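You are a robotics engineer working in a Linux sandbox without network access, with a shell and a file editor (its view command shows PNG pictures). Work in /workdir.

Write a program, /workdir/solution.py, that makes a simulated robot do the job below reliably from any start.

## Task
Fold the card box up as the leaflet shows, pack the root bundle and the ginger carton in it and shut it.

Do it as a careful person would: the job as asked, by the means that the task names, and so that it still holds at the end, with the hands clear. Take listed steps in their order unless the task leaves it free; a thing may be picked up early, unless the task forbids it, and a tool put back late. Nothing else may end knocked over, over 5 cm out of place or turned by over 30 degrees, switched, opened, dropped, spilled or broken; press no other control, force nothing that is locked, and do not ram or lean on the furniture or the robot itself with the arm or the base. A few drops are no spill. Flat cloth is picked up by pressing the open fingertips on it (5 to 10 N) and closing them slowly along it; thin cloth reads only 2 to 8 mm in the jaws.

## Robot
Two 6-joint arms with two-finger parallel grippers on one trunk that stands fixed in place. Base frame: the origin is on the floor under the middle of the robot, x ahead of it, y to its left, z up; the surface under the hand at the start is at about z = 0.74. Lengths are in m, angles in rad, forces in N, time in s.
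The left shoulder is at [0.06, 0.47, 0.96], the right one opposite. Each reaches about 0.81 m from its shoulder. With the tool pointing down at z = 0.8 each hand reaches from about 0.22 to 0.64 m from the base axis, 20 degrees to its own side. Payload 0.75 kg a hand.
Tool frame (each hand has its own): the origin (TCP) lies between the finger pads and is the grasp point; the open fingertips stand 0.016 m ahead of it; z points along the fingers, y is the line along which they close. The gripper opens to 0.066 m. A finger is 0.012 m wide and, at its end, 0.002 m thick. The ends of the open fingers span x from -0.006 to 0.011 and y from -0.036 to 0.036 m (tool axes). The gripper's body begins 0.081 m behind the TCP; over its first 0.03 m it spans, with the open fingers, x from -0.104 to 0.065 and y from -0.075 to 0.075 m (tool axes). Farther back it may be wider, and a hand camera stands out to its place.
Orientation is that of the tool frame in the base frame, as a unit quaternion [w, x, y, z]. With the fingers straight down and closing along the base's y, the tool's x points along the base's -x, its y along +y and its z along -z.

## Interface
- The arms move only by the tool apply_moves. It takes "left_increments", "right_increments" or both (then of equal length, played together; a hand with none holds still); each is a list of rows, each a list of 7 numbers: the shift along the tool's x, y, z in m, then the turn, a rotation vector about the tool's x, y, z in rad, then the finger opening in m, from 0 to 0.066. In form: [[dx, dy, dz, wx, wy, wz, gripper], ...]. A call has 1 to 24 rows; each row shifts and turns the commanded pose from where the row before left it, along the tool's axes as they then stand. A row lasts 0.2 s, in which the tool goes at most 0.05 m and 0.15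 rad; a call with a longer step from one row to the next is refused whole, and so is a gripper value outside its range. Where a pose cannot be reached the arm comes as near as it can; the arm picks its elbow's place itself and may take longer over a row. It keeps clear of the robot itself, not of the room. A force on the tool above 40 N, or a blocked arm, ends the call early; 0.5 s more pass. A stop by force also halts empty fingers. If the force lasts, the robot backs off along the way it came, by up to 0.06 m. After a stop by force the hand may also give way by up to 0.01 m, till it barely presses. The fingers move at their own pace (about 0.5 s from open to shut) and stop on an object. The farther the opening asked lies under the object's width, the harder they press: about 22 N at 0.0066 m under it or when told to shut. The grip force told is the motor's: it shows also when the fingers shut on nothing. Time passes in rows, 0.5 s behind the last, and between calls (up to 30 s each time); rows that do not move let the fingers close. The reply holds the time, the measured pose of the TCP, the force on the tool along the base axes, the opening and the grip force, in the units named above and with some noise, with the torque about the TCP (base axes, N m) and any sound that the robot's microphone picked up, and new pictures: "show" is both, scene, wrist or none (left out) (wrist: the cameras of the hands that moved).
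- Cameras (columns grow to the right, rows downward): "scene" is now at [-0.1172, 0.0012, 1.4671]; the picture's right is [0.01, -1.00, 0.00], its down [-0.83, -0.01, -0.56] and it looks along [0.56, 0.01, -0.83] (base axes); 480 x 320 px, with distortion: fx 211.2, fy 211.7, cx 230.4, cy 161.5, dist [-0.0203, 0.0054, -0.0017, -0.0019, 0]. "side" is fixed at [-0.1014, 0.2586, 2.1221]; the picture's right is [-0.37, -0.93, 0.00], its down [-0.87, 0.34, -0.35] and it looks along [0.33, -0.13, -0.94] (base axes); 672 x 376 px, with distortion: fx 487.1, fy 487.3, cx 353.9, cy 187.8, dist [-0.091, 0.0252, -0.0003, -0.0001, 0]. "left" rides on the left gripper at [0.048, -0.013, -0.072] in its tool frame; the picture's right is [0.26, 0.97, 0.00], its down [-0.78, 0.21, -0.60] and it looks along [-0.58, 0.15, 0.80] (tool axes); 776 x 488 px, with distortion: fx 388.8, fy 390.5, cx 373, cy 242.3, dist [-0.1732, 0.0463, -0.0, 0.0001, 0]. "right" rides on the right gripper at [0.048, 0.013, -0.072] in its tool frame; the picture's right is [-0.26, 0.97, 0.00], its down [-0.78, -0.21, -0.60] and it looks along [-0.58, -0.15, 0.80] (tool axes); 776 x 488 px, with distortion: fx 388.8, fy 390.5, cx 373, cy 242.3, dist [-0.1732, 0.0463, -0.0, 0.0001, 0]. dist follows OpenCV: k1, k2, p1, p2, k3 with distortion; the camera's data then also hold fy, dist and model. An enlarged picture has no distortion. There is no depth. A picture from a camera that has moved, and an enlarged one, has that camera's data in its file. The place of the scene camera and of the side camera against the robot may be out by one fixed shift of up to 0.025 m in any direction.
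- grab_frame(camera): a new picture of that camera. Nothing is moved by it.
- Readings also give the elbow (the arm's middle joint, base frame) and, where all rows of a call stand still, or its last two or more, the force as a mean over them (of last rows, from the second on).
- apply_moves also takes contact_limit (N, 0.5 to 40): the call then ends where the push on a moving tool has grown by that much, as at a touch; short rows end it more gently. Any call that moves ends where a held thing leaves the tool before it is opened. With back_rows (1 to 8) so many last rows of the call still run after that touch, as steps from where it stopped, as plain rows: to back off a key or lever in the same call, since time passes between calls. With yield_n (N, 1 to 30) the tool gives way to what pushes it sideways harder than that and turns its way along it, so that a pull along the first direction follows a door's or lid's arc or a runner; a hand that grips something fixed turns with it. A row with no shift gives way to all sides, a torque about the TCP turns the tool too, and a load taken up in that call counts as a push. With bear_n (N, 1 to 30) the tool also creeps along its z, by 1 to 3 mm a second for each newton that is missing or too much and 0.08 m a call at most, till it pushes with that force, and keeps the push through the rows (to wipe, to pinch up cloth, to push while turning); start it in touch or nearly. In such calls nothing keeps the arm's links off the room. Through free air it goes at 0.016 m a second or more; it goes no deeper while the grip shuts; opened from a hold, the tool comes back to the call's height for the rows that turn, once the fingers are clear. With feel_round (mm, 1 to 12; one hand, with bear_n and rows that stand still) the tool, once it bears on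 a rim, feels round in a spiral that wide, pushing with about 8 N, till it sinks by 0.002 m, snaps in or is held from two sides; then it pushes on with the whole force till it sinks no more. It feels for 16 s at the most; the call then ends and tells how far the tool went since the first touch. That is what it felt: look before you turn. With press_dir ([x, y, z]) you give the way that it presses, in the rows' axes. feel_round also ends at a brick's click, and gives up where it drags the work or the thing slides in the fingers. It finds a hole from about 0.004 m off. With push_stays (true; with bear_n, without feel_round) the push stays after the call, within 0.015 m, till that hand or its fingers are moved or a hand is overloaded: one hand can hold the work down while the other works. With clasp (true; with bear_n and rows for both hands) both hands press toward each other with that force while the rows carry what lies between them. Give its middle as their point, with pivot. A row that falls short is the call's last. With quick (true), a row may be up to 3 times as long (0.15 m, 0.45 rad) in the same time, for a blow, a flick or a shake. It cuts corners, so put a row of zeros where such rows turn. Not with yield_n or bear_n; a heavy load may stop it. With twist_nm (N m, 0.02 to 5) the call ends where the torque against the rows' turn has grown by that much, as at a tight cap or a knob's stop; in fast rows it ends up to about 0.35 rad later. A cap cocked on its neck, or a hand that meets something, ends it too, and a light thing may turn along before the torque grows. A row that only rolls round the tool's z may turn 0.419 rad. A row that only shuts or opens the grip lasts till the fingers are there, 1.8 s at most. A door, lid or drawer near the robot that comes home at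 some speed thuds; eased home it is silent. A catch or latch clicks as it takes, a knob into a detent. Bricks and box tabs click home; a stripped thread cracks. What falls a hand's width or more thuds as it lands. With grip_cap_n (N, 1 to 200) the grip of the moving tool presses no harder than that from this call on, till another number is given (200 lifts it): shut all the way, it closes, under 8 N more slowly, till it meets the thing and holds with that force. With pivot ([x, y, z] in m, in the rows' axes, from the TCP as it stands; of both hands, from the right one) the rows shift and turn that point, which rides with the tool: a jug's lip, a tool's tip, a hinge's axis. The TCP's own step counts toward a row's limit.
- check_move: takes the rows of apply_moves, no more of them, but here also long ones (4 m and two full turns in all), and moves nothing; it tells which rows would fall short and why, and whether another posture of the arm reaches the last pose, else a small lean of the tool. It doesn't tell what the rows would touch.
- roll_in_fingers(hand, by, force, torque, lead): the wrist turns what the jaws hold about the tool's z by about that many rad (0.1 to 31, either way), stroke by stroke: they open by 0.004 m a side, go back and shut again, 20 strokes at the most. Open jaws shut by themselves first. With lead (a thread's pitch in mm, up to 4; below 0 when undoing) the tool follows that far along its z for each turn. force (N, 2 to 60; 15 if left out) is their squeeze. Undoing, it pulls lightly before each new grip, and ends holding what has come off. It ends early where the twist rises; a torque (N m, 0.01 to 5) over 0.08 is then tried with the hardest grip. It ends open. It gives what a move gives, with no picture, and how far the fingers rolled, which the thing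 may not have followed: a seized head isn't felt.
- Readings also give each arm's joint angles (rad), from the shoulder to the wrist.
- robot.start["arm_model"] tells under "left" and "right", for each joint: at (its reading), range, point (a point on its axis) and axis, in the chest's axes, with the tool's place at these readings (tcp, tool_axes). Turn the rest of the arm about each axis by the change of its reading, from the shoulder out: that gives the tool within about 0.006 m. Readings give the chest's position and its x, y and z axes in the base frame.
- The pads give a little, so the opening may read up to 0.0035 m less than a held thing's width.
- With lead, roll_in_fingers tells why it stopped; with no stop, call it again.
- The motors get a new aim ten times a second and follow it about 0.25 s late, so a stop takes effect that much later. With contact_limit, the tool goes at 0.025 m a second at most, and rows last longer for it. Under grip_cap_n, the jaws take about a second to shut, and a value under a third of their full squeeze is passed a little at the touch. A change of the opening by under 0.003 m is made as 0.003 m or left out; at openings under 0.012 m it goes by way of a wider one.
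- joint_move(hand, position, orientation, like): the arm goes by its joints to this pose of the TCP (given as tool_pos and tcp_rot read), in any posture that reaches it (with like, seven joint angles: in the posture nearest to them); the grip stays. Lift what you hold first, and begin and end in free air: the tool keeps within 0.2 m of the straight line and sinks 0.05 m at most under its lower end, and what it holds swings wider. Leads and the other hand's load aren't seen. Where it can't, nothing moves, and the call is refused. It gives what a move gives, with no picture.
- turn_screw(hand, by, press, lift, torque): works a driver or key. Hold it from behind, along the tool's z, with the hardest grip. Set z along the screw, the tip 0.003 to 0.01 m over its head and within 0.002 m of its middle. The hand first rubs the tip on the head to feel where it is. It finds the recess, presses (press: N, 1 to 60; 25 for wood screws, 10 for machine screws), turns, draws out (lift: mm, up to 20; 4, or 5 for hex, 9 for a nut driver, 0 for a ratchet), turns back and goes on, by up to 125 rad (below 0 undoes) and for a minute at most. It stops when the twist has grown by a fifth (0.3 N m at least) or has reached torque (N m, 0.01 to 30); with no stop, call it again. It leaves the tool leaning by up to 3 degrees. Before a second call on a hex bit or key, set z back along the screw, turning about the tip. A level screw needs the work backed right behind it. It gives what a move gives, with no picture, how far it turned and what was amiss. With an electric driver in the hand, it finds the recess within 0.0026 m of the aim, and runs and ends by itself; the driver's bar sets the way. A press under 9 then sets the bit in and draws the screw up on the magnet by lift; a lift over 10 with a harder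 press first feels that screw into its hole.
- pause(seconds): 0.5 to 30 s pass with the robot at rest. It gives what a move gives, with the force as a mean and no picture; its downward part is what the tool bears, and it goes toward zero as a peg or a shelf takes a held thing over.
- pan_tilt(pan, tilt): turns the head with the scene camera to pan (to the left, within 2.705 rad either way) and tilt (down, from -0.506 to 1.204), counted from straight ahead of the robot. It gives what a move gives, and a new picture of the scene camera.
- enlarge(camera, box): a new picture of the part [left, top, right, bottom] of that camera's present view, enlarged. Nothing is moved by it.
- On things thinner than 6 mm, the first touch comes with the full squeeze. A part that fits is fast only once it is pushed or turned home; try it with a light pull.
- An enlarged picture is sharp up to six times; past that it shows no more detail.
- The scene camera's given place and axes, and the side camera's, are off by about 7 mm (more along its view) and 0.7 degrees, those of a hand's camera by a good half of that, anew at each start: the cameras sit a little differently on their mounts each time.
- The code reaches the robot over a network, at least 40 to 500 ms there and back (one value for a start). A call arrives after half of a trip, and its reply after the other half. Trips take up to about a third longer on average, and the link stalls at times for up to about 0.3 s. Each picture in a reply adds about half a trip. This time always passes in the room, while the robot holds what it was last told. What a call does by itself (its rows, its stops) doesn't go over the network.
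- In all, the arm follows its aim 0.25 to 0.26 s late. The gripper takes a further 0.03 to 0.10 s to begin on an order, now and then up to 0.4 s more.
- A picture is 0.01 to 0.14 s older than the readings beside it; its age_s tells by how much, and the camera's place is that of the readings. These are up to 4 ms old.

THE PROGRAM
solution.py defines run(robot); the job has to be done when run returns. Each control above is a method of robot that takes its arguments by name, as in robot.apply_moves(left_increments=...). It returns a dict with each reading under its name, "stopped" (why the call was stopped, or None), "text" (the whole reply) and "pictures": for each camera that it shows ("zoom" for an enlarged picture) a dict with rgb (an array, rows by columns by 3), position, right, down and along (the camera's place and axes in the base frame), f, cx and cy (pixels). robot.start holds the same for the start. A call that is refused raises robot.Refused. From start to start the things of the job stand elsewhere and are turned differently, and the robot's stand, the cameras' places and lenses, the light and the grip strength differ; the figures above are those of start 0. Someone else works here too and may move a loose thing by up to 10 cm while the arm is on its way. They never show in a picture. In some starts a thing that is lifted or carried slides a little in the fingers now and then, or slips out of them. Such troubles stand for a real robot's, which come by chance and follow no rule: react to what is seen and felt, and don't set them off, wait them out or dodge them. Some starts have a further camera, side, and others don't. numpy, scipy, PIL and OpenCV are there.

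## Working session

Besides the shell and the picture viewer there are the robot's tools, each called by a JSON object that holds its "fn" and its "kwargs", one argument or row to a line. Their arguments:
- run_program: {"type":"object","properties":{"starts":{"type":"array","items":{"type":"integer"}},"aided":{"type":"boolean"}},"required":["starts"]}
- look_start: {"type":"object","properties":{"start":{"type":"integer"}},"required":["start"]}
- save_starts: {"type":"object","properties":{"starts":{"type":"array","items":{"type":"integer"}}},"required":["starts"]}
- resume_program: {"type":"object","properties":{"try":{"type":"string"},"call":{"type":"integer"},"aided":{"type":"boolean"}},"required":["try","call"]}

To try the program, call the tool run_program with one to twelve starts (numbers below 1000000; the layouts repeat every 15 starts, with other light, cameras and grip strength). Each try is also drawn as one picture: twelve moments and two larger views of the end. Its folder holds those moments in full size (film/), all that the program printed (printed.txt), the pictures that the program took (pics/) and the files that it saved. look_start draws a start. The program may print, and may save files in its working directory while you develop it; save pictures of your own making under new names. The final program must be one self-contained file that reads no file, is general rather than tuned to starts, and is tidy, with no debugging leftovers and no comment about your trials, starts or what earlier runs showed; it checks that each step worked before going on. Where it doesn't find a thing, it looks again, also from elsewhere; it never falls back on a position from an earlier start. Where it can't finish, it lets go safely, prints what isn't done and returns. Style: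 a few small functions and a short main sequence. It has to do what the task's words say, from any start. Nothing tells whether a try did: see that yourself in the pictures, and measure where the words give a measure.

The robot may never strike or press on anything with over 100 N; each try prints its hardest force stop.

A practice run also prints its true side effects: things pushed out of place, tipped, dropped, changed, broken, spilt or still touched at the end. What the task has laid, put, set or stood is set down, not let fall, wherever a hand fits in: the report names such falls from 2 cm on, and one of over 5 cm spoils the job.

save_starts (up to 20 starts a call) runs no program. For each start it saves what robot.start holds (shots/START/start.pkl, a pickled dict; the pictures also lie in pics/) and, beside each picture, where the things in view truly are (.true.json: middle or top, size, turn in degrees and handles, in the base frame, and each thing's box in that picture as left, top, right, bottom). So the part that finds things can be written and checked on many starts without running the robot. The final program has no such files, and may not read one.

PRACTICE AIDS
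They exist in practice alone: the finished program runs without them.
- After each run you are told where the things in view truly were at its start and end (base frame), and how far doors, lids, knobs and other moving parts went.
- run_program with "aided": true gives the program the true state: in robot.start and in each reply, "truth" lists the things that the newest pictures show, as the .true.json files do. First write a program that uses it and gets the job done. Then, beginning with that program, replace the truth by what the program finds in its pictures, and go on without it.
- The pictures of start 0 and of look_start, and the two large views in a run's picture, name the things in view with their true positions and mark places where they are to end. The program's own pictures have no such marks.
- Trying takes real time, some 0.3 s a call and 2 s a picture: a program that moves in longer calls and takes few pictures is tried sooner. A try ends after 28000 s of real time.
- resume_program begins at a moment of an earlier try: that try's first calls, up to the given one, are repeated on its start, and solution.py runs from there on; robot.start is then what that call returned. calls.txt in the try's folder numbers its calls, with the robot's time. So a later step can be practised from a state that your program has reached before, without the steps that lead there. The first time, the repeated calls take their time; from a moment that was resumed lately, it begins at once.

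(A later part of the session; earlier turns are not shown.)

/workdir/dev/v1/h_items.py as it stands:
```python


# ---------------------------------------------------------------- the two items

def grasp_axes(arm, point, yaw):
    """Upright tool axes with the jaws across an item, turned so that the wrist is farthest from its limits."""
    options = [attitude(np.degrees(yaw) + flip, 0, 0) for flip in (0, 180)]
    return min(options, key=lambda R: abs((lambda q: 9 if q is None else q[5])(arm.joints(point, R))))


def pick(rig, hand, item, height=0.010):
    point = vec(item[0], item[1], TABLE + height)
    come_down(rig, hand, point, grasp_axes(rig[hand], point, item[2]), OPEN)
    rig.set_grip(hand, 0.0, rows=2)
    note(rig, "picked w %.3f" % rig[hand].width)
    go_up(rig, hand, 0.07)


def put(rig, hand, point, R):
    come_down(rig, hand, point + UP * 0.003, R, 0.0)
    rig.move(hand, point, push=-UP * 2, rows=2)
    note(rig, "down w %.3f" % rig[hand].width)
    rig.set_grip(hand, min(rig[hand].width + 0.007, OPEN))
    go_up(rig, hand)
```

```bash
cd /workdir/dev; cat e_see.py f_place.py
```

```text
# ---------------------------------------------------------------- finding the box and the items

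ITEM = np.array([(x, y, z) for x in (-0.055, 0.055) for y in (-0.025, 0.025) for z in (0.0, 0.022)])
LABEL = np.array([(x, y, 22) for x in range(-20, 21, 2) for y in range(-18, 19, 2)]) / 1000
LOOSE_PANELS = ("back", "lid", "side+", "side-", "front", "wing+", "wing-")
MAP_MIDDLE = vec(140, 200)
PANEL_MAP = np.zeros((530, 281), np.uint8)      # the flat blank's panels by number, a pixel to a millimetre
for number, (*_, outline) in enumerate(PANELS.values()):
    cv2.fillPoly(PANEL_MAP, [np.int32((outline + MAP_MIDDLE) * 8)], number + 1, shift=3)
RIMS = [edge_points([np.array(outline) / 1000], 0.005) for *_, outline in PANELS.values()]
RIM, RIM_NORMAL = (np.concatenate(part) for part in zip(*RIMS))
RIM_PANEL = np.concatenate([[number] * len(points) for number, (points, _) in enumerate(RIMS)])


def search(view, colours, solids, yaws, around, cell=0.004):
    """Try a thing at every place on the table and at these turns; solids(pose) gives its convex parts' corners.
    Returns for each place how well it matches the picture, and the poses."""
    z, half = TABLE + CARD, int(max(np.linalg.norm(s[:, :2], axis=1).max() for s in solids(np.zeros(3))) / cell) + 25
    xs, ys = np.arange(0.12 - half * cell, 0.72 + half * cell, cell), np.arange(-0.66 - half * cell, 0.66 + half * cell, cell)
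    grid = np.stack(np.broadcast_arrays(xs[:, None], ys[None], z), -1)
    top = np.float32(sample(colours, view.project(grid)) * ((xs > 0.08) & (xs < 0.85))[:, None])
    scores = []
    for yaw in yaws:
        shape = np.zeros((2 * half + 1,) * 2, np.uint8)
        for solid in solids(vec(*around[:2], yaw)):
            shadow = view.position + (solid - view.position) * (z - view.position[2]) / (solid[:, 2:] - view.position[2])
            corners = ((shadow[:, :2] - around[:2]) / cell + half)[:, ::-1]
            cv2.fillConvexPoly(shape, cv2.convexHull(np.int32(np.round(corners * 8))), 1, shift=3)
        template = 2.0 * shape - cv2.dilate(shape, np.ones((9, 9))) - 0.7 * cv2.erode(shape, np.ones((9, 9)))
        template = cv2.GaussianBlur(np.float32(template / np.abs(template).sum()), (0, 0), 1)
        scores.append(cv2.matchTemplate(top, template, cv2.TM_CCORR))
    places = grid[half:-half, half:-half, :2]
    return np.max(scores, 0).ravel(), np.dstack([places, yaws[np.argmax(scores, 0)]]).reshape(-1, 3)


def search_box(view, box, swing):
    """The box's rough pose, wherever it is, turned by up to so many degrees."""
    scores, poses = search(view, view.card_or_table(), lambda pose: Box(pose, box.angles).solids(),
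                           box.pose[2] + np.radians(np.arange(-swing, swing, 3)), box.pose)
    return Box(poses[scores.argmax()], box.angles), scores.max()


def search_items(view, box, around, cell=0.004):
    """Poses of the items that lie on the table beside the box, the best match first."""
    colours, labels = view.things_and_labels()
    for solid in box.solids():
        cv2.fillConvexPoly(colours, cv2.convexHull(np.int32(view.project(solid))), -0.2)
    scores, poses = search(view, colours, lambda pose: [placed(pose, ITEM)], np.radians(np.arange(0, 180, 3)), around, cell)
    items = []
    while scores.max() > 0.48:
        pose = poses[scores.argmax()]
        scores[np.linalg.norm(poses[:, :2] - pose[:2], axis=1) < 0.06] = 0
        if sample(labels, view.project(placed(pose, LABEL))).mean() > 0.42:
            items.append(pose)
    return items


def on_panels(box, numbers, points):
    """Points of the flat blank where their panels have taken them, and those panels' axes."""
    R, p = (np.array(part)[numbers] for part in zip(*map(box.frame, PANELS)))
    return np.einsum("nij,nj->ni", R, points) + p, R


def card_behind(view, box, points):
    """How far behind each point the camera's ray first meets the card."""
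    distance = np.linalg.norm(points - view.position, axis=1)
    nearest = np.full(len(points), np.inf)
    for number, (R, p) in enumerate(map(box.frame, PANELS)):
        eye, rays = R.T @ (view.position - p), (points - view.position) @ R / distance[:, None]
        way = -eye[2] / (rays[:, 2] + 1e-9)
        x, y = np.int32(np.clip((eye + rays * way[:, None])[:, :2] * 1000 + MAP_MIDDLE + 0.5, 0, (280, 529))).T
        nearest = np.where((PANEL_MAP[y, x] == number + 1) & (way > 0), np.minimum(nearest, way), nearest)
    return nearest - distance


class Edges:
    """The edges of the box that a camera should see, against the table or against other card."""

    def __init__(self, view, box):
        points, R = on_panels(box, RIM_PANEL, RIM)
        out, face = np.einsum("nij,nj->ni", R, RIM_NORMAL), R[:, :, 2]
        aside = unit(np.cross(np.cross(face, out), points - view.position))
        aside *= np.sign((aside * out).sum(1))[:, None]
        lift = np.sign((aside * face).sum(1))[:, None] * CARD / 2
        behind = np.minimum(*(card_behind(view, box, points + face * lift + aside * way) for way in (0.002, 0.005)))
        seen = (card_behind(view, box, points - out * 0.001) > -0.005) & (behind > 0.006)
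        self.view, self.on_table = view, np.isinf(behind[seen])
        self.numbers, self.points = RIM_PANEL[seen], (RIM + UP * lift)[seen]
        self.pixels = self.draw(box)
        along = view.project((points + face * lift + np.cross(face, out) * 0.001)[seen]) - self.pixels
        self.millimetre = view.project((points + face * lift + aside * 0.001)[seen]) - self.pixels
        self.outward = unit(np.c_[along[:, 1], -along[:, 0]] + 1e-9)
        self.outward *= np.sign((self.outward * self.millimetre).sum(1))[:, None]
        self.length = np.linalg.norm(along, axis=1) / view.scale

    def draw(self, box):
        return self.view.project(on_panels(box, self.numbers, self.points)[0])

    def beside(self, image, millimetres, pixels=None):
        """An image's values so far inside and outside of each edge."""
        pixels = self.pixels if pixels is None else pixels
        return (sample(image, pixels + self.millimetre * way) for way in (-millimetres, millimetres))


def adjust(box, panels, misfit, spread):
    """The box with its pose and some angles changed a little, so as to make misfit(box) small."""
    start, spread = np.r_[box.pose, [box.angles[panel] for panel in panels]], spread * np.r_[0.01, 0.01, 0.05, [4] * len(panels)]

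    def model(x):
        return Box(x[:3], {**box.angles, **dict(zip(panels, x[3:]))})

    return model(least_squares(lambda x: np.r_[misfit(model(x)), (x - start) / spread], start, x_scale=spread, max_nfev=12).x)


class Looks:
    """What one picture says about the box."""

    def __init__(self, view):
        self.view, self.colours, self.level = view, view.card_or_table(), view.card_level()
        self.shade = cv2.GaussianBlur(np.log(view.rgb[..., 0] + np.float32(20)), (0, 0), 0.7) * 150
        self.lines = cv2.GaussianBlur(np.hypot(*np.gradient(self.shade)), (0, 0), 0.8)

    def area(self, box):
        area = np.zeros(self.colours.shape, np.uint8)
        for solid in box.solids():
            cv2.fillConvexPoly(area, cv2.convexHull(np.int32(self.view.project(solid) * 8)), 1, shift=3)
        return np.float32(area)

    def evidence(self, box):
        """How much of the box's edges and of its area the picture bears out."""
        edges = Edges(self.view, box)
        inside, outside = edges.beside(self.colours, 2.5)
        sharp = np.minimum(sample(self.lines, edges.pixels - edges.millimetre) / 10, 1) - 0.3
        lines = np.where(edges.on_table, (inside - outside - np.abs(inside * outside)) / 2, sharp * (inside > 0))
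        return lines @ edges.length + (self.colours * self.area(box)).sum() / self.view.scale ** 2 / 40

    def agreement(self, box):
        """The share of the box's outline that is in view, and the share of that which lies where it should."""
        edges = Edges(self.view, box)
        (inside, outside), broad = edges.beside(self.colours, 3), next(edges.beside(self.area(box), 3)) > 0.9
        outline = edges.on_table & broad
        known = outline & (np.abs(inside) > 0.5) & (np.abs(outside) > 0.5)
        return known.sum() / max(outline.sum(), 1), np.sum(known & (inside - outside > 1.5)) / max(known.sum(), 1)

    def shift(self, box, panels):
        """Move the whole box onto the card in the picture."""
        for width in (9, 4):
            edges = Edges(self.view, box)
            blurred, drawn, known = (cv2.GaussianBlur(image, (0, 0), 0.7 * width * self.view.scale)
                                     for image in (self.colours, 2 * self.area(box) - 1, np.abs(self.colours)))
            expected, weight = (np.array([*edges.beside(image, width / 2)]) for image in (drawn, known))
            seen, weight = blurred / np.maximum(known, 0.2), weight.min(0) ** 3 * edges.on_table
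            box = adjust(box, panels, lambda box: (([*edges.beside(seen, width / 2, edges.draw(box))] - expected) * weight).ravel(), 2)
        return box

    def settle(self, box, panels):
        """Fit the pose and some angles to the nearest edges."""
        for reach in (4, 2.5):
            edges = Edges(self.view, box)
            inside, outside = edges.beside(self.colours, 4)
            found, good = nearest_edges(self.level, edges.pixels, edges.outward, reach)
            good &= edges.on_table & (inside > 0.5) & (outside < -0.5)
            contrast = np.sign(np.subtract(*edges.beside(self.shade, 1.5)))
            for sign in (1, -1):
                inner, clear = nearest_edges(self.shade * sign, edges.pixels, edges.outward, reach / 2)
                clear &= ~edges.on_table & (contrast == sign) & (inside > 0.5) & (outside > 0.5)
                found[clear], good = inner[clear], good | clear
            weight = good * np.where(edges.on_table, 1, 0.4)
            box = adjust(box, panels, lambda box: np.arctan(((edges.draw(box) - found) * edges.outward).sum(1) * 3 / reach) * weight, 1)
        return box

    def scan(self, box, panel):
        """The box with one crease at whatever angle the picture bears out best."""
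        likely = box.angles[panel]
        return max((box.bent({panel: angle}) for angle in likely + np.arange(-96, 97, 4) if -25 < angle < 112),
                   key=lambda box: self.evidence(box) - min(0.2 * abs(box.angles[panel] - likely), 5))

    def fit(self, box, hoped):
        """Fit the box's pose and its loose creases, whether or not a fold has come out as hoped."""
        guesses = []
        for guess in [box.bent(hoped)] + [box] * bool(hoped):
            guess = self.shift(guess, guess.loose())
            guess = self.settle(guess, guess.loose())
            for panel in hoped:
                guess = self.scan(guess, panel)
                guess = self.settle(guess, guess.loose())
            guesses.append((self.evidence(guess) - 3 * len(guesses), guess))
        return max(guesses, key=lambda guess: guess[0])[1]


def zoom_on(rig, points, margin=0.035):
    """An enlarged picture of the head camera that holds these points."""
    pixels = rig.scene.project(np.concatenate([points + vec(x, y, 0) * margin for x in (-1, 1) for y in (-1, 1)]))
    size = vec(*rig.scene.rgb.shape[1::-1])
    half = size / 2 * np.clip((np.ptp(pixels, axis=0) / size).max(), 1 / 6, 1)
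    middle = np.clip((pixels.min(0) + pixels.max(0)) / 2, half, size - half)
    picture = rig.call("enlarge", camera="scene", box=np.r_[middle - half, middle + half].tolist())["pictures"]["zoom"]
    return View(picture, rig.scene.position, rig.scene.axes)


def overviews(rig):
    """Pictures of the table: from the head, and then from each hand, first of the middle and then of its own side."""
    yield View(rig.call("grab_frame", camera="scene")["pictures"]["scene"], rig.scene.position, rig.scene.axes)
    for aside in (0.05, 0.35):
        for hand in HANDS:
            rig.travel(hand, *look_pose(rig[hand], vec(0.4, aside * SIDE[hand], TABLE), -70 * SIDE[hand], 0, 0, 0.42), OPEN)
            view = hand_view(rig, hand)[0]
            park(rig, [hand])
            yield view


def look(rig, box, hoped=None):
    """Fit the box to a close picture; returns it where the picture bears it out."""
    hoped = hoped or {}
    looks = Looks(zoom_on(rig, np.concatenate(box.solids() + box.bent(hoped).solids())))
    found = looks.fit(box, hoped)
    seen, right = looks.agreement(found)
    return found if seen > 0.12 and right > 0.7 else None


def survey(rig, box, hoped=None):
    """With the hands away, find where the box is and how its creases came out."""
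    park(rig)
    found, views = look(rig, box, hoped), overviews(rig)
    while not found:
        view = next(views, None)
        if view is None:
            raise Failed("the box is not to be seen as it should be")
        rough = max((search_box(view, guess, 60) for guess in (box, box.bent(hoped or {}))), key=lambda match: match[1])[0]
        found = (look(rig, Box(rough.pose, box.angles), hoped) or
                 look(rig, Box(rough.pose, box.angles), {**{p: box.angles[p] for p in LOOSE_PANELS}, **(hoped or {})}))
    box.pose, box.angles = found.pose, found.angles


def find_blank(rig, box):
    """Search the table for the flat blank, and find how the head camera stands to it."""
    rig.scene = given = View(rig.call("grab_frame", camera="scene")["pictures"]["scene"])
    for view in overviews(rig):
        box.pose = search_box(view, Box(vec(0.38, 0, 0)), 180)[0].pose
        close = zoom_on(rig, np.concatenate(box.solids()), 0.05)
        close = locate_camera(close, box.pose, np.ones(close.rgb.shape[:2], np.float32), search=0.03)[0]
        seen, right = Looks(close).agreement(box)
        note(rig, "blank %s %.2f %.2f" % (box.pose, seen, right))
        if seen > 0.3 and right > 0.6:
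            rig.scene = View(given.picture, close.position, close.axes)
            return
    raise Failed("the flat box is not to be seen")


def near(pose, goal, distance, degrees):
    return np.linalg.norm((pose - goal)[:2]) < distance and abs(wrap(pose[2] - goal[2])) < np.radians(degrees)


def confirm(rig, box):
    """Make sure that nobody has moved the box."""
    found = look(rig, box)
    if not found or not near(found.pose, box.pose, 0.006, 3):
        raise Failed("the box is no longer where it was")


# ---------------------------------------------------------------- bringing the blank to the work place

LID_AWAY = vec(0.335, 0.0, -np.pi / 2)
DRAG_SPOTS = [vec(s * x, y, 0) / 1000 for s in (1, -1) for x, y in
              ((50, -155), (100, -105), (105, -45), (105, 45), (100, 100), (95, 210), (40, 285), (40, 0), (40, 190))]
HAND_CORNERS = np.array([(x, s * y, -d) for s in (1, -1) for x, y, d in (
    (22, 75, 88), (-22, 75, 88), (72, 34, 82), (72, 34, 127), (-112, 30, 108), (-112, 30, 160))]) / 1000


def low_corner(R):
    """How far the lowest corner of the closed fingertips lies under their middle."""
    return np.abs(R[2]) @ vec(0.007, 0.002, 0.0018)


def reach_of(hand, point):
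    return np.linalg.norm((point - shoulder(hand))[..., :2], axis=-1)


def poking(hand, point):
    """Tool axes for a fingertip at a point: upright close by, leaning out where the arm would be stretched."""
    x, y, _ = point - shoulder(hand)
    return attitude(np.degrees(np.arctan2(y, x)), np.clip((np.hypot(x, y) - 0.45) * 270, 0, 30), 0)


def intrusion(tip, R):
    """How far a hand reaches into the robot's own stand, or into the far left, where the leaflet is."""
    x, y, z = (tip + HAND_CORNERS @ R.T).T
    return max(0, np.minimum(0.186 - x, 0.845 - z).max(), np.minimum(y - 0.12, x - 0.55 + 0.17 * y).max())


def drag_tracks(pose, goal):
    """Tracks for a fingertip of each hand that take the blank as far towards a pose as they can.
    Where no two can be found, or it needs no turning, one fingertip draws it nearer."""
    options = []
    for part, turning in ((1.05, 1), (0.7, 1), (0.45, 1), (0.25, 1), (1.1, 0), (0.6, 0)):
        change = part * vec(*(goal - pose)[:2], turning * wrap(goal[2] - pose[2]))
        steps = int(np.linalg.norm(change * [1, 1, 0.25]) / 0.01) + 2
        tracks = np.stack([placed(pose + change * t, DRAG_SPOTS, TABLE + CARD) for t in np.linspace(0, 1, steps)], 1)
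        usable = {hand: [(t, reach_of(hand, t).max()) for t in tracks if 0.3 < reach_of(hand, t).min()
                         and reach_of(hand, t).max() < 0.58 and not any(intrusion(p, poking(hand, p)) for p in t)]
                  for hand in HANDS}
        if not turning:
            bonus = 2 if abs(wrap(goal[2] - pose[2])) < 0.07 else -2
            options += [(bonus + part - far, {hand: t}, change) for hand in HANDS for t, far in usable[hand]]
        for (left, far), (right, farther) in itertools.product(*usable.values()) if turning else ():
            apart = np.linalg.norm(left[0] - right[0])
            if apart > 0.24 and (left - right)[:, 1].min() > 0.14:
                options.append((part + 2 * apart - far - farther, {"left": left, "right": right}, change))
    if not options:
        raise Failed("the blank is out of reach")
    return max(options, key=lambda option: option[0])[1:]


def drag(rig, box):
    """Press the closed fingertips on the flat blank and draw it along the table."""
    tracks, change = drag_tracks(box.pose, LID_AWAY)
    paths = {}
    for hand, track in tracks.items():
        poses = [(p, poking(hand, p)) for p in [track[0]] * 2 + list(track)]
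        paths[hand] = [(p + UP * low_corner(R), R, 0.0, -UP * 5) for p, R in poses]
        come_down(rig, hand, paths[hand][0][0] + UP * 0.005, paths[hand][0][1], 0.0, box if len(paths) == 1 else None)
    rig.follow(paths)
    box.pose = box.pose + 0.9 * change


def place_blank(rig, box):
    """Bring the flat blank before the robot, with its lid pointing away."""
    for _ in range(12):
        if near(box.pose, LID_AWAY, 0.012, 4):
            return
        attempt(rig, drag, box)
        survey(rig, box)
    raise Failed("the blank could not be brought to the work place")
```

```bash
cd /workdir/dev; cat g_fold.py h_front.py h_items.py
```

```text
# ---------------------------------------------------------------- folding moves

HAND_AT = {"+": "right", "-": "left"}
SIGN = {"+": 1, "-": -1}
TIP_BEYOND = 0.0018         # from the point that the arm aims to the very end of a finger


def other(hand):
    return HANDS[1 - HANDS.index(hand)]


def across(box, hand, tilt, roll=0):
    """Tool axes of a hand that points across the box from its own side; with roll 90 its camera faces the lid."""
    return attitude(np.degrees(box.pose[2]) + 90 - 90 * SIDE[hand], tilt, roll * SIDE[hand])


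def fan(out, up, angle):
    """Along a panel that is folded by an angle, and the normal of its inner face."""
    c, s = np.cos(np.radians(angle)), np.sin(np.radians(angle))
    return c * out + s * up, c * up - s * out


def by_finger(end, R, way, opening):
    """The aim that puts the end of one finger at a point; that finger lies this way from the other."""
    return end - R[:, 2] * TIP_BEYOND - R[:, 1] * np.sign(R[:, 1] @ way) * opening / 2


def press_on(rig, hand, point, R, box=None, force=12):
    """Hold the card down with the closed fingertips."""
    point = point + UP * low_corner(R)
    come_down(rig, hand, point + UP * 0.005, R, 0.0, box)
    rig.move(hand, point, push=-UP * force, rows=3)


def pinch(rig, hand):
    """Shut the fingers on a single card."""
    rig.set_grip(hand, 0.0, rows=3)
    if not 0.0006 < rig[hand].width < 0.006:
        raise Failed("the %s hand has not got hold of the card" % hand)


def nip_up(rig, hand, box, panel, along, width, R, stages=((12, 12), (18, 8), (26, 0)), cap=10):
    """Open a gap under a flat flap: one finger stands on its neighbour, the other nips its edge and lifts it."""
    point, out, up, axis = box.crease(panel)
    point = point + axis * along
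    inner = point + out * (width - 0.0625) + up * CARD / 2

    def pose(angle, opening=None):
        reach = point + fan(out, up, angle)[0] * width - fan(out, up, angle)[1] * CARD / 2 - inner
        tilt = turn(axis * np.arctan2(reach @ up, reach @ out))
        return inner + tilt @ (out * (opening or np.linalg.norm(reach)) / 2 + up * low_corner(R)), tilt @ R

    tip, tilted = pose(0.4, OPEN)
    come_down(rig, hand, tip + up * 0.006, tilted, OPEN, box)
    rig.move(hand, tip, push=-up * 12, rows=4)
    rig.follow({hand: [(*pose(0.4), 0.046, -up * 12)] * 4}, grip_cap_n=cap)
    note(rig, "nipped", hand, box)
    angle = 0
    for goal, seconds in stages:
        rig.follow({hand: [(*pose(a), 0.046, -up * 12) for a in np.arange(angle + 2, goal + 1, 2)]})
        note(rig, "raised", hand, box)
        if rig[hand].width < 0.055:
            break
        angle = goal
        if seconds:
            wait(rig, seconds)
    rig.follow({hand: [(*pose(angle, OPEN), OPEN, -up * 3)] * 3}, grip_cap_n=200)
    rig.move(hand, rig[hand].aim[0] + up * 0.02 + out * 0.005, R)
    note(rig, "free")


class Scoop:
    """A hand that folds a flap from underneath, with its lower finger."""

    def __init__(self, rig, hand, box, panel, width, heading):
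        self.rig, self.hand, self.box, self.width, self.heading = rig, hand, box, width, heading
        self.crease = box.crease(panel)

    def pose(self, angle, radius, force=0):
        point, out, up, _ = self.crease
        radial, normal = fan(out, up, angle)
        R = facing(self.box, self.heading, np.interp(angle, [30, 120], [55, 48]), 90 * SIDE[self.hand])
        end = point + radial * radius - normal * (CARD / 2 + 0.002 * (angle > 130))
        return low_finger(end, R), R, OPEN, normal * force

    def into_gap(self):
        """Feel for the table, and slip into the small gap under a flap that has been nipped."""
        rig, hand, out = self.rig, self.hand, self.crease[1]
        tip, R = self.pose(0, self.width + 0.004)[:2]
        come_down(rig, hand, tip + UP * 0.005, R, OPEN)
        rig.move(hand, tip, push=-UP * 4, rows=4)
        note(rig, "touch", hand, self.box)
        tip[2] = rig[hand].pose()[0][2]
        rig.follow({hand: [(tip + UP * rise - out * way, R, OPEN, np.zeros(3)) for way, rise in
                           ((0, 0), (0.002, 0.0008), (0.004, 0.0014), (0.007, 0.002), (0.01, 0.003), (0.012, 0.005))]})
        note(rig, "under", hand, self.box)

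    def under_lifted(self):
        """Go under a flap that the other hand has lifted off the table."""
        tip, R = self.pose(0, self.width + 0.016)[:2]
        come_down(self.rig, self.hand, tip + UP * 0.003, R, OPEN)
        self.rig.move(self.hand, self.pose(0, self.width - 0.011)[0] + UP * 0.002, rows=3)
        note(self.rig, "under", self.hand, self.box)

    def fold(self, angle, seconds):
        """Fold the flap over, keep it there for a while and let it come back."""
        rig, hand, width = self.rig, self.hand, self.width
        rig.follow({hand: [self.pose(a, width - min(0.008 + a / 6000, 0.014), 2 + a / 40)
                           for a in np.linspace(12, angle, int(angle / 6))]})
        note(rig, "sweep", hand, self.box)
        wait(rig, seconds)
        rig.follow({hand: [self.pose(a, width - 0.012) for a in np.linspace(angle, 0.42 * angle, 9)[1:]]})
        rig.move(hand, rig[hand].aim[0] + self.crease[1] * 0.015)
        note(rig, "free")


def fold_ear(rig, hand, box, ear, angle, seconds):
    """Pinch an ear from above, turn it about its crease well past square, and bring it back."""
    s, end, axes = SIGN[ear[-1]], (1 if ear.startswith("back") else -1), box.frame("base")[0]
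    point, out, inward = box.at(s * 77.6, end * 73.2, 34), axes[:, 1] * end, axes[:, 0] * -s

    def pose(angle, opening=0.0):
        radial = fan(out, inward, angle)[0]
        return point + radial * 0.036, attitude(np.degrees(np.arctan2(radial[1], radial[0])), 14, 0), opening, np.zeros(3)

    start = box.angles[ear]
    come_down(rig, hand, *pose(start, 0.03)[:3])
    pinch(rig, hand)
    note(rig, "pinched", hand, box)
    rig.follow({hand: [pose(t) for t in np.arange(start + 7, angle + 1, 7)] + [pose(angle)]})
    note(rig, "ear", hand, box)
    wait(rig, seconds)
    rig.follow({hand: [pose(t) for t in np.linspace(angle, 90, 9)[1:]]})
    rig.set_grip(hand, 0.024)
    note(rig, "free")


# ---------------------------------------------------------------- carrying

def facing(box, degrees, tilt, roll=0):
    """Tool axes of a hand that points so many degrees to the left of the way from the front wall to the lid."""
    return attitude(np.degrees(box.pose[2]) + 90 + degrees, tilt, roll)


class Hold:
    """A hand that pinches a side wall of the box."""

    def __init__(self, rig, hand, box, side, along, R):
        self.rig, self.hand, self.box, self.pitch = rig, hand, box, 0.0
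        come_down(rig, hand, box.at(SIGN[side] * 100.6, along, 0, "side" + side), R, 0.034, box)
        pinch(rig, hand)
        note(rig, "pinched", hand, box)

    def bring(self, goal):
        """Slide the box to a pose, and see that it has come along."""
        for _ in range(3):
            if near(self.box.pose, goal, 0.008, 3):
                return self
            self.carry(goal)
            found = look(self.rig, self.box)
            if not found or self.rig[self.hand].width < 0.0006:
                break
            self.box.pose = found.pose
        raise Failed("the box has slipped in the fingers")

    def carry(self, pose=None, pitch=0.0):
        """Slide the box to a pose, and tip it over its front edge (or, below 0, its back edge) by so many degrees."""
        start, arm = np.r_[self.box.pose, self.pitch], self.rig[self.hand]
        change = np.r_[self.box.pose if pose is None else pose, pitch] - start
        change[2] = wrap(change[2])
        frames = []
        for t in np.linspace(0, 1, int(np.linalg.norm(change / [0.012, 0.012, 0.06, 2])) + 3):
            x, y, yaw, pitch = start + change * t
            frames.append((about(2, yaw) @ about(0, np.radians(pitch)), vec(x, y, TABLE + 0.0767 * abs(np.sin(np.radians(pitch))))))
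        point, R = frames[0][0].T @ (arm.aim[0] - frames[0][1]), frames[0][0].T @ arm.aim[1]
        self.rig.follow({self.hand: [(origin + axes @ point, axes @ R, 0.0, np.zeros(3)) for axes, origin in frames[1:]]})
        self.box.pose, self.pitch = (start + change)[:3], (start + change)[3]
        note(self.rig, "carried", self.hand, self.box)

    def let_go(self):
        if self.pitch:
            self.carry()
        self.rig.set_grip(self.hand, 0.03)
        go_up(self.rig, self.hand)


def low_finger(end, R, opening=OPEN):
    """The aim that puts the end of the lower finger at a point, but not into the table."""
    return by_finger(vec(end[0], end[1], max(end[2], TABLE + 0.002 * abs(R[2, 1]))), R, -UP, opening)


def front_bent(box, front, over):
    """The box with its front wall raised, and the inner wall bent over from it by so many degrees."""
    top = np.interp(over, [0, 20, 100, 180], [0, 11, 85, 90])
    return box.bent({"front": front, "top": top, "inner": over - top})


def raise_front(rig, hand, box):
    """With the lower finger, stand the front wall up and bend the inner wall over till it lies level."""
    path, wide = [], rig[hand].grip
    for t in np.linspace(0, 4, 33)[0 if wide else 3:]:
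        front, over, spot, tilt, opening, force = (np.interp(t, range(5), values) for values in (
            [0, 45, 88, 89, 83], [0, 15, 22, 60, 92], [-168, -164, -163, -160, -156], [48, 46, 44, 40, 35],
            wide * vec(1, 1, 1, 0.8, 0.5), [1, 1, 1, 3, 5]))
        bent, R = front_bent(box, front, over), facing(box, 0, tilt, 90 * SIDE[hand])
        path.append((low_finger(bent.at(0, spot, -1.5, "inner"), R, opening), R, opening,
                     bent.frame("inner")[0][:, 2] * force))
    for part in np.array_split(np.arange(len(path)), 4):
        rig.follow({hand: [path[i] for i in part]})
        note(rig, "front", hand, box)
    box.angles.update(front=45, top=40, inner=8)


def roll_over(rig, hand, box):
    """Fold the inner wall down with the far finger, while the near one backs the front wall."""
    R, ahead = facing(box, 0, 0, 90 * SIDE[hand]), box.frame("base")[0][:, 1]
    path = []
    for over in np.r_[[92] * 6, np.linspace(92, 156, 13)]:
        bent = front_bent(box, np.interp(over, [92, 130, 156], [83, 86, 89]), over)
        end = bent.at(0, np.interp(over, [92, 130, 156], [-169, -168, -173]), -1.5, "inner")
        back = bent.at(0, -76.7 - (end[2] - TABLE) * 1000, -1.5 - np.interp(over, [135, 156], [9, 1]), "front")
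        opening = min((end - back) @ ahead, 0.016 + 0.006 * len(path))
        path.append((by_finger(end, R, ahead, opening), R, opening, -UP * np.interp(over, [92, 105, 135, 156], [4, 6, 5, 2])))
    path = rig[hand].line(*path[0], rows=8) + path[1:]
    rig.follow({hand: path[:-6]})
    for first in (-6, -3):
        note(rig, "roll", hand, box)
        if rig[hand].pose()[0][2] > path[first - 1][0][2] + 0.008:
            raise Failed("the inner wall does not go down")
        with contextlib.suppress(Slipped):
            rig.follow({hand: path[first:][:3]})
    note(rig, "roll", hand, box)
    for _ in range(6):
        rig.set_grip(hand, 0.0, rows=3)
        note(rig, "squeezed", hand, box)
        if rig[hand].width < 0.0095:
            break
        rig.set_grip(hand, rig[hand].width + 0.004)
        note(rig, "opened", hand, box)
    rig.set_grip(hand, 0.0, rows=3, grip_cap_n=7)
    tip = rig[hand].pose()[0]
    for force in (16, 21, 26):
        with contextlib.suppress(Slipped):
            rig.move(hand, tip - UP * 0.004, push=-UP * force, rows=3)
        note(rig, "seat", hand, box)
        if rig.clicks >= 2:
            break
    with contextlib.suppress(Slipped):
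        rig.move(hand, rig[hand].pose()[0], rows=2)
    rig.set_grip(hand, 0.03, grip_cap_n=200)
    box.angles.update(LOCKED)
    go_up(rig, hand)


# ---------------------------------------------------------------- the two items

ITEM_GRIP = 0.010           # height of the fingertips over an item's foot
PLACES_IN_BOX = {"left": 31, "right": -31}


def hand_for(item, others):
    """The hand on an item's side; near the middle, the one that the other item leaves free."""
    return "left" if item[1] > np.clip(sum(other[1] for other in others), -0.1, 0.1) else "right"


def grasp_axes(arm, point, yaw):
    """Tool axes with the jaws across an item: as upright as the reach allows, and clear of the leaflet."""
    x, y, _ = point - shoulder(arm.hand)
    lean = turn(unit(vec(y, -x, 0)) * np.clip((np.hypot(x, y) - 0.55) * 6, 0, 0.7))

    def cost(R):
        q = arm.joints(point, R)
        return (99 if q is None else abs(q[5])) + 200 * intrusion(point, R)

    return min((lean @ attitude(np.degrees(yaw) + flip, 0, 0) for flip in (0, 180)), key=cost)


def find_items(rig, box, count):
    """Poses of so many items on the table."""
    park(rig)
    items = []
    for view in overviews(rig):
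        for item in search_items(view, box, vec(0.4, 0)):
            if all(np.linalg.norm((item - known)[:2]) > 0.06 for known in items):
                items.append(item)
        if len(items) >= count:
            break
    return items[:count]


def take(rig, hand, box, item):
    """Look at an item from close by, and pick it up where it lies then."""
    point = vec(item[0], item[1], TABLE + ITEM_GRIP)
    x, y, _ = point - shoulder(hand)
    rig.travel(hand, *look_pose(rig[hand], point, np.degrees(np.arctan2(y, x)), 0, 0, 0.23), OPEN)
    seen = search_items(hand_view(rig, hand)[0], box, item, cell=0.002)
    seen = [pose for pose in seen if np.linalg.norm((pose - item)[:2]) < 0.03]
    note(rig, "item %s seen %s" % (item, seen))
    if not seen:
        raise Failed("the item is no longer where it was")
    point[:2] = seen[0][:2]
    come_down(rig, hand, point, grasp_axes(rig[hand], point, seen[0][2]), OPEN)
    rig.set_grip(hand, 0.0, rows=3)
    check_item(rig, hand)


def check_item(rig, hand):
    note(rig, "item w %.3f" % rig[hand].width)
    if not 0.04 < rig[hand].width < 0.056:
        raise Failed("the item is not in the %s hand" % hand)


def carry_item(rig, hand, route):
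    """Carry what the hand holds along some poses, and set it down at the last. It is never let go in the air."""
    try:
        for tip, R in route[:-1]:
            rig.move(hand, tip, R, step=0.02)
            check_item(rig, hand)
    except Failed:
        if rig[hand].width > 0.04:
            tip, R = rig[hand].pose()
            rig.follow({hand: rig[hand].line(vec(tip[0], tip[1], TABLE + ITEM_GRIP), R, step=0.005)}, contact_limit=12)
        raise
    rig.move(hand, *route[-1], push=-UP * 2, step=0.012)
    check_item(rig, hand)
    rig.set_grip(hand, rig[hand].width + 0.008)
    go_up(rig, hand)


def out_of_the_way(item):
    return abs(item[1]) > 0.44 and item[0] > 0.26


def set_aside(rig, box, item, others):
    """Put an item where the folding has no need of the table."""
    hand = hand_for(item, others)
    take(rig, hand, box, item)
    tip, R = rig[hand].aim
    spots = [vec(x + 0.15 * np.hypot(*R[:2, 2]), y * SIDE[hand], tip[2]) for x, y in ((0.34, 0.49), (0.27, 0.56), (0.4, 0.56))]
    spot = max(spots, key=lambda spot: min([0.12] + [np.linalg.norm((spot - other)[:2]) for other in others]))
    swing = np.subtract(*(np.arctan2(*(p - shoulder(hand))[1::-1]) for p in (spot, tip)))
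    lift = UP * (0.03 if any(other[1] * SIDE[hand] > 0.1 for other in others) else 0.013)
    carry_item(rig, hand, [(tip + lift, R), (spot + lift, about(2, swing) @ R), (spot, about(2, swing) @ R)])


def clear_table(rig, box):
    """Move both items out to the sides."""
    for _ in range(7):
        items = sorted(find_items(rig, box, 2), key=lambda item: (out_of_the_way(item), -abs(item[1])))
        if len(items) < 2:
            raise Failed("only %d of the two items can be seen" % len(items))
        if out_of_the_way(items[0]):
            return
        attempt(rig, set_aside, box, items[0], items[1:])
    raise Failed("the items could not be put aside")


def put_in(rig, box, item, free):
    """Lay an item into a free half of the box."""
    hand = hand_for(item, [])
    take(rig, hand, box, item)
    tip, R = rig[hand].aim
    place = box.at(PLACES_IN_BOX[hand if hand in free else free[0]], 4, 1.5) + UP * ITEM_GRIP
    beside, along = box.at(150 * SIDE[hand], 0, 22), facing(box, 180, 0)
    carry_item(rig, hand, [(tip + UP * 0.013, R), (beside, along), (beside + UP * 0.045, along),
                           (place + UP * 0.056, along), (place, along)])


def packed(rig, box):
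    """The halves of the box in which a label is seen from above."""
    rig.travel("left", *look_pose(rig["left"], box.at(0, -15, 22), -90, 0, 0, 0.3), OPEN)
    view = hand_view(rig, "left")[0]
    park(rig)
    labels = view.things_and_labels()[1]
    shares = {half: sample(labels, view.project(placed(box.pose, LABEL + vec(x, 4, 3) / 1000))).mean()
              for half, x in PLACES_IN_BOX.items()}
    note(rig, "labels %s" % shares)
    return [half for half in shares if shares[half] > 0.3]


def pack(rig, box):
    """Put both items into the box."""
    free = list(HANDS)
    for _ in range(7):
        survey(rig, box)
        if not near(box.pose, PACKING, 0.02, 6):
            attempt(rig, turn_lid_to_robot, box, PACKING)
            continue
        items = find_items(rig, box, len(free))
        if not items:
            break
        attempt(rig, put_in, box, items[0], free)
        park(rig)
        free = sorted(set(HANDS) - set(packed(rig, box)))
        if not free:
            return
    raise Failed("%d of the two items did not get into the box" % len(free))
```

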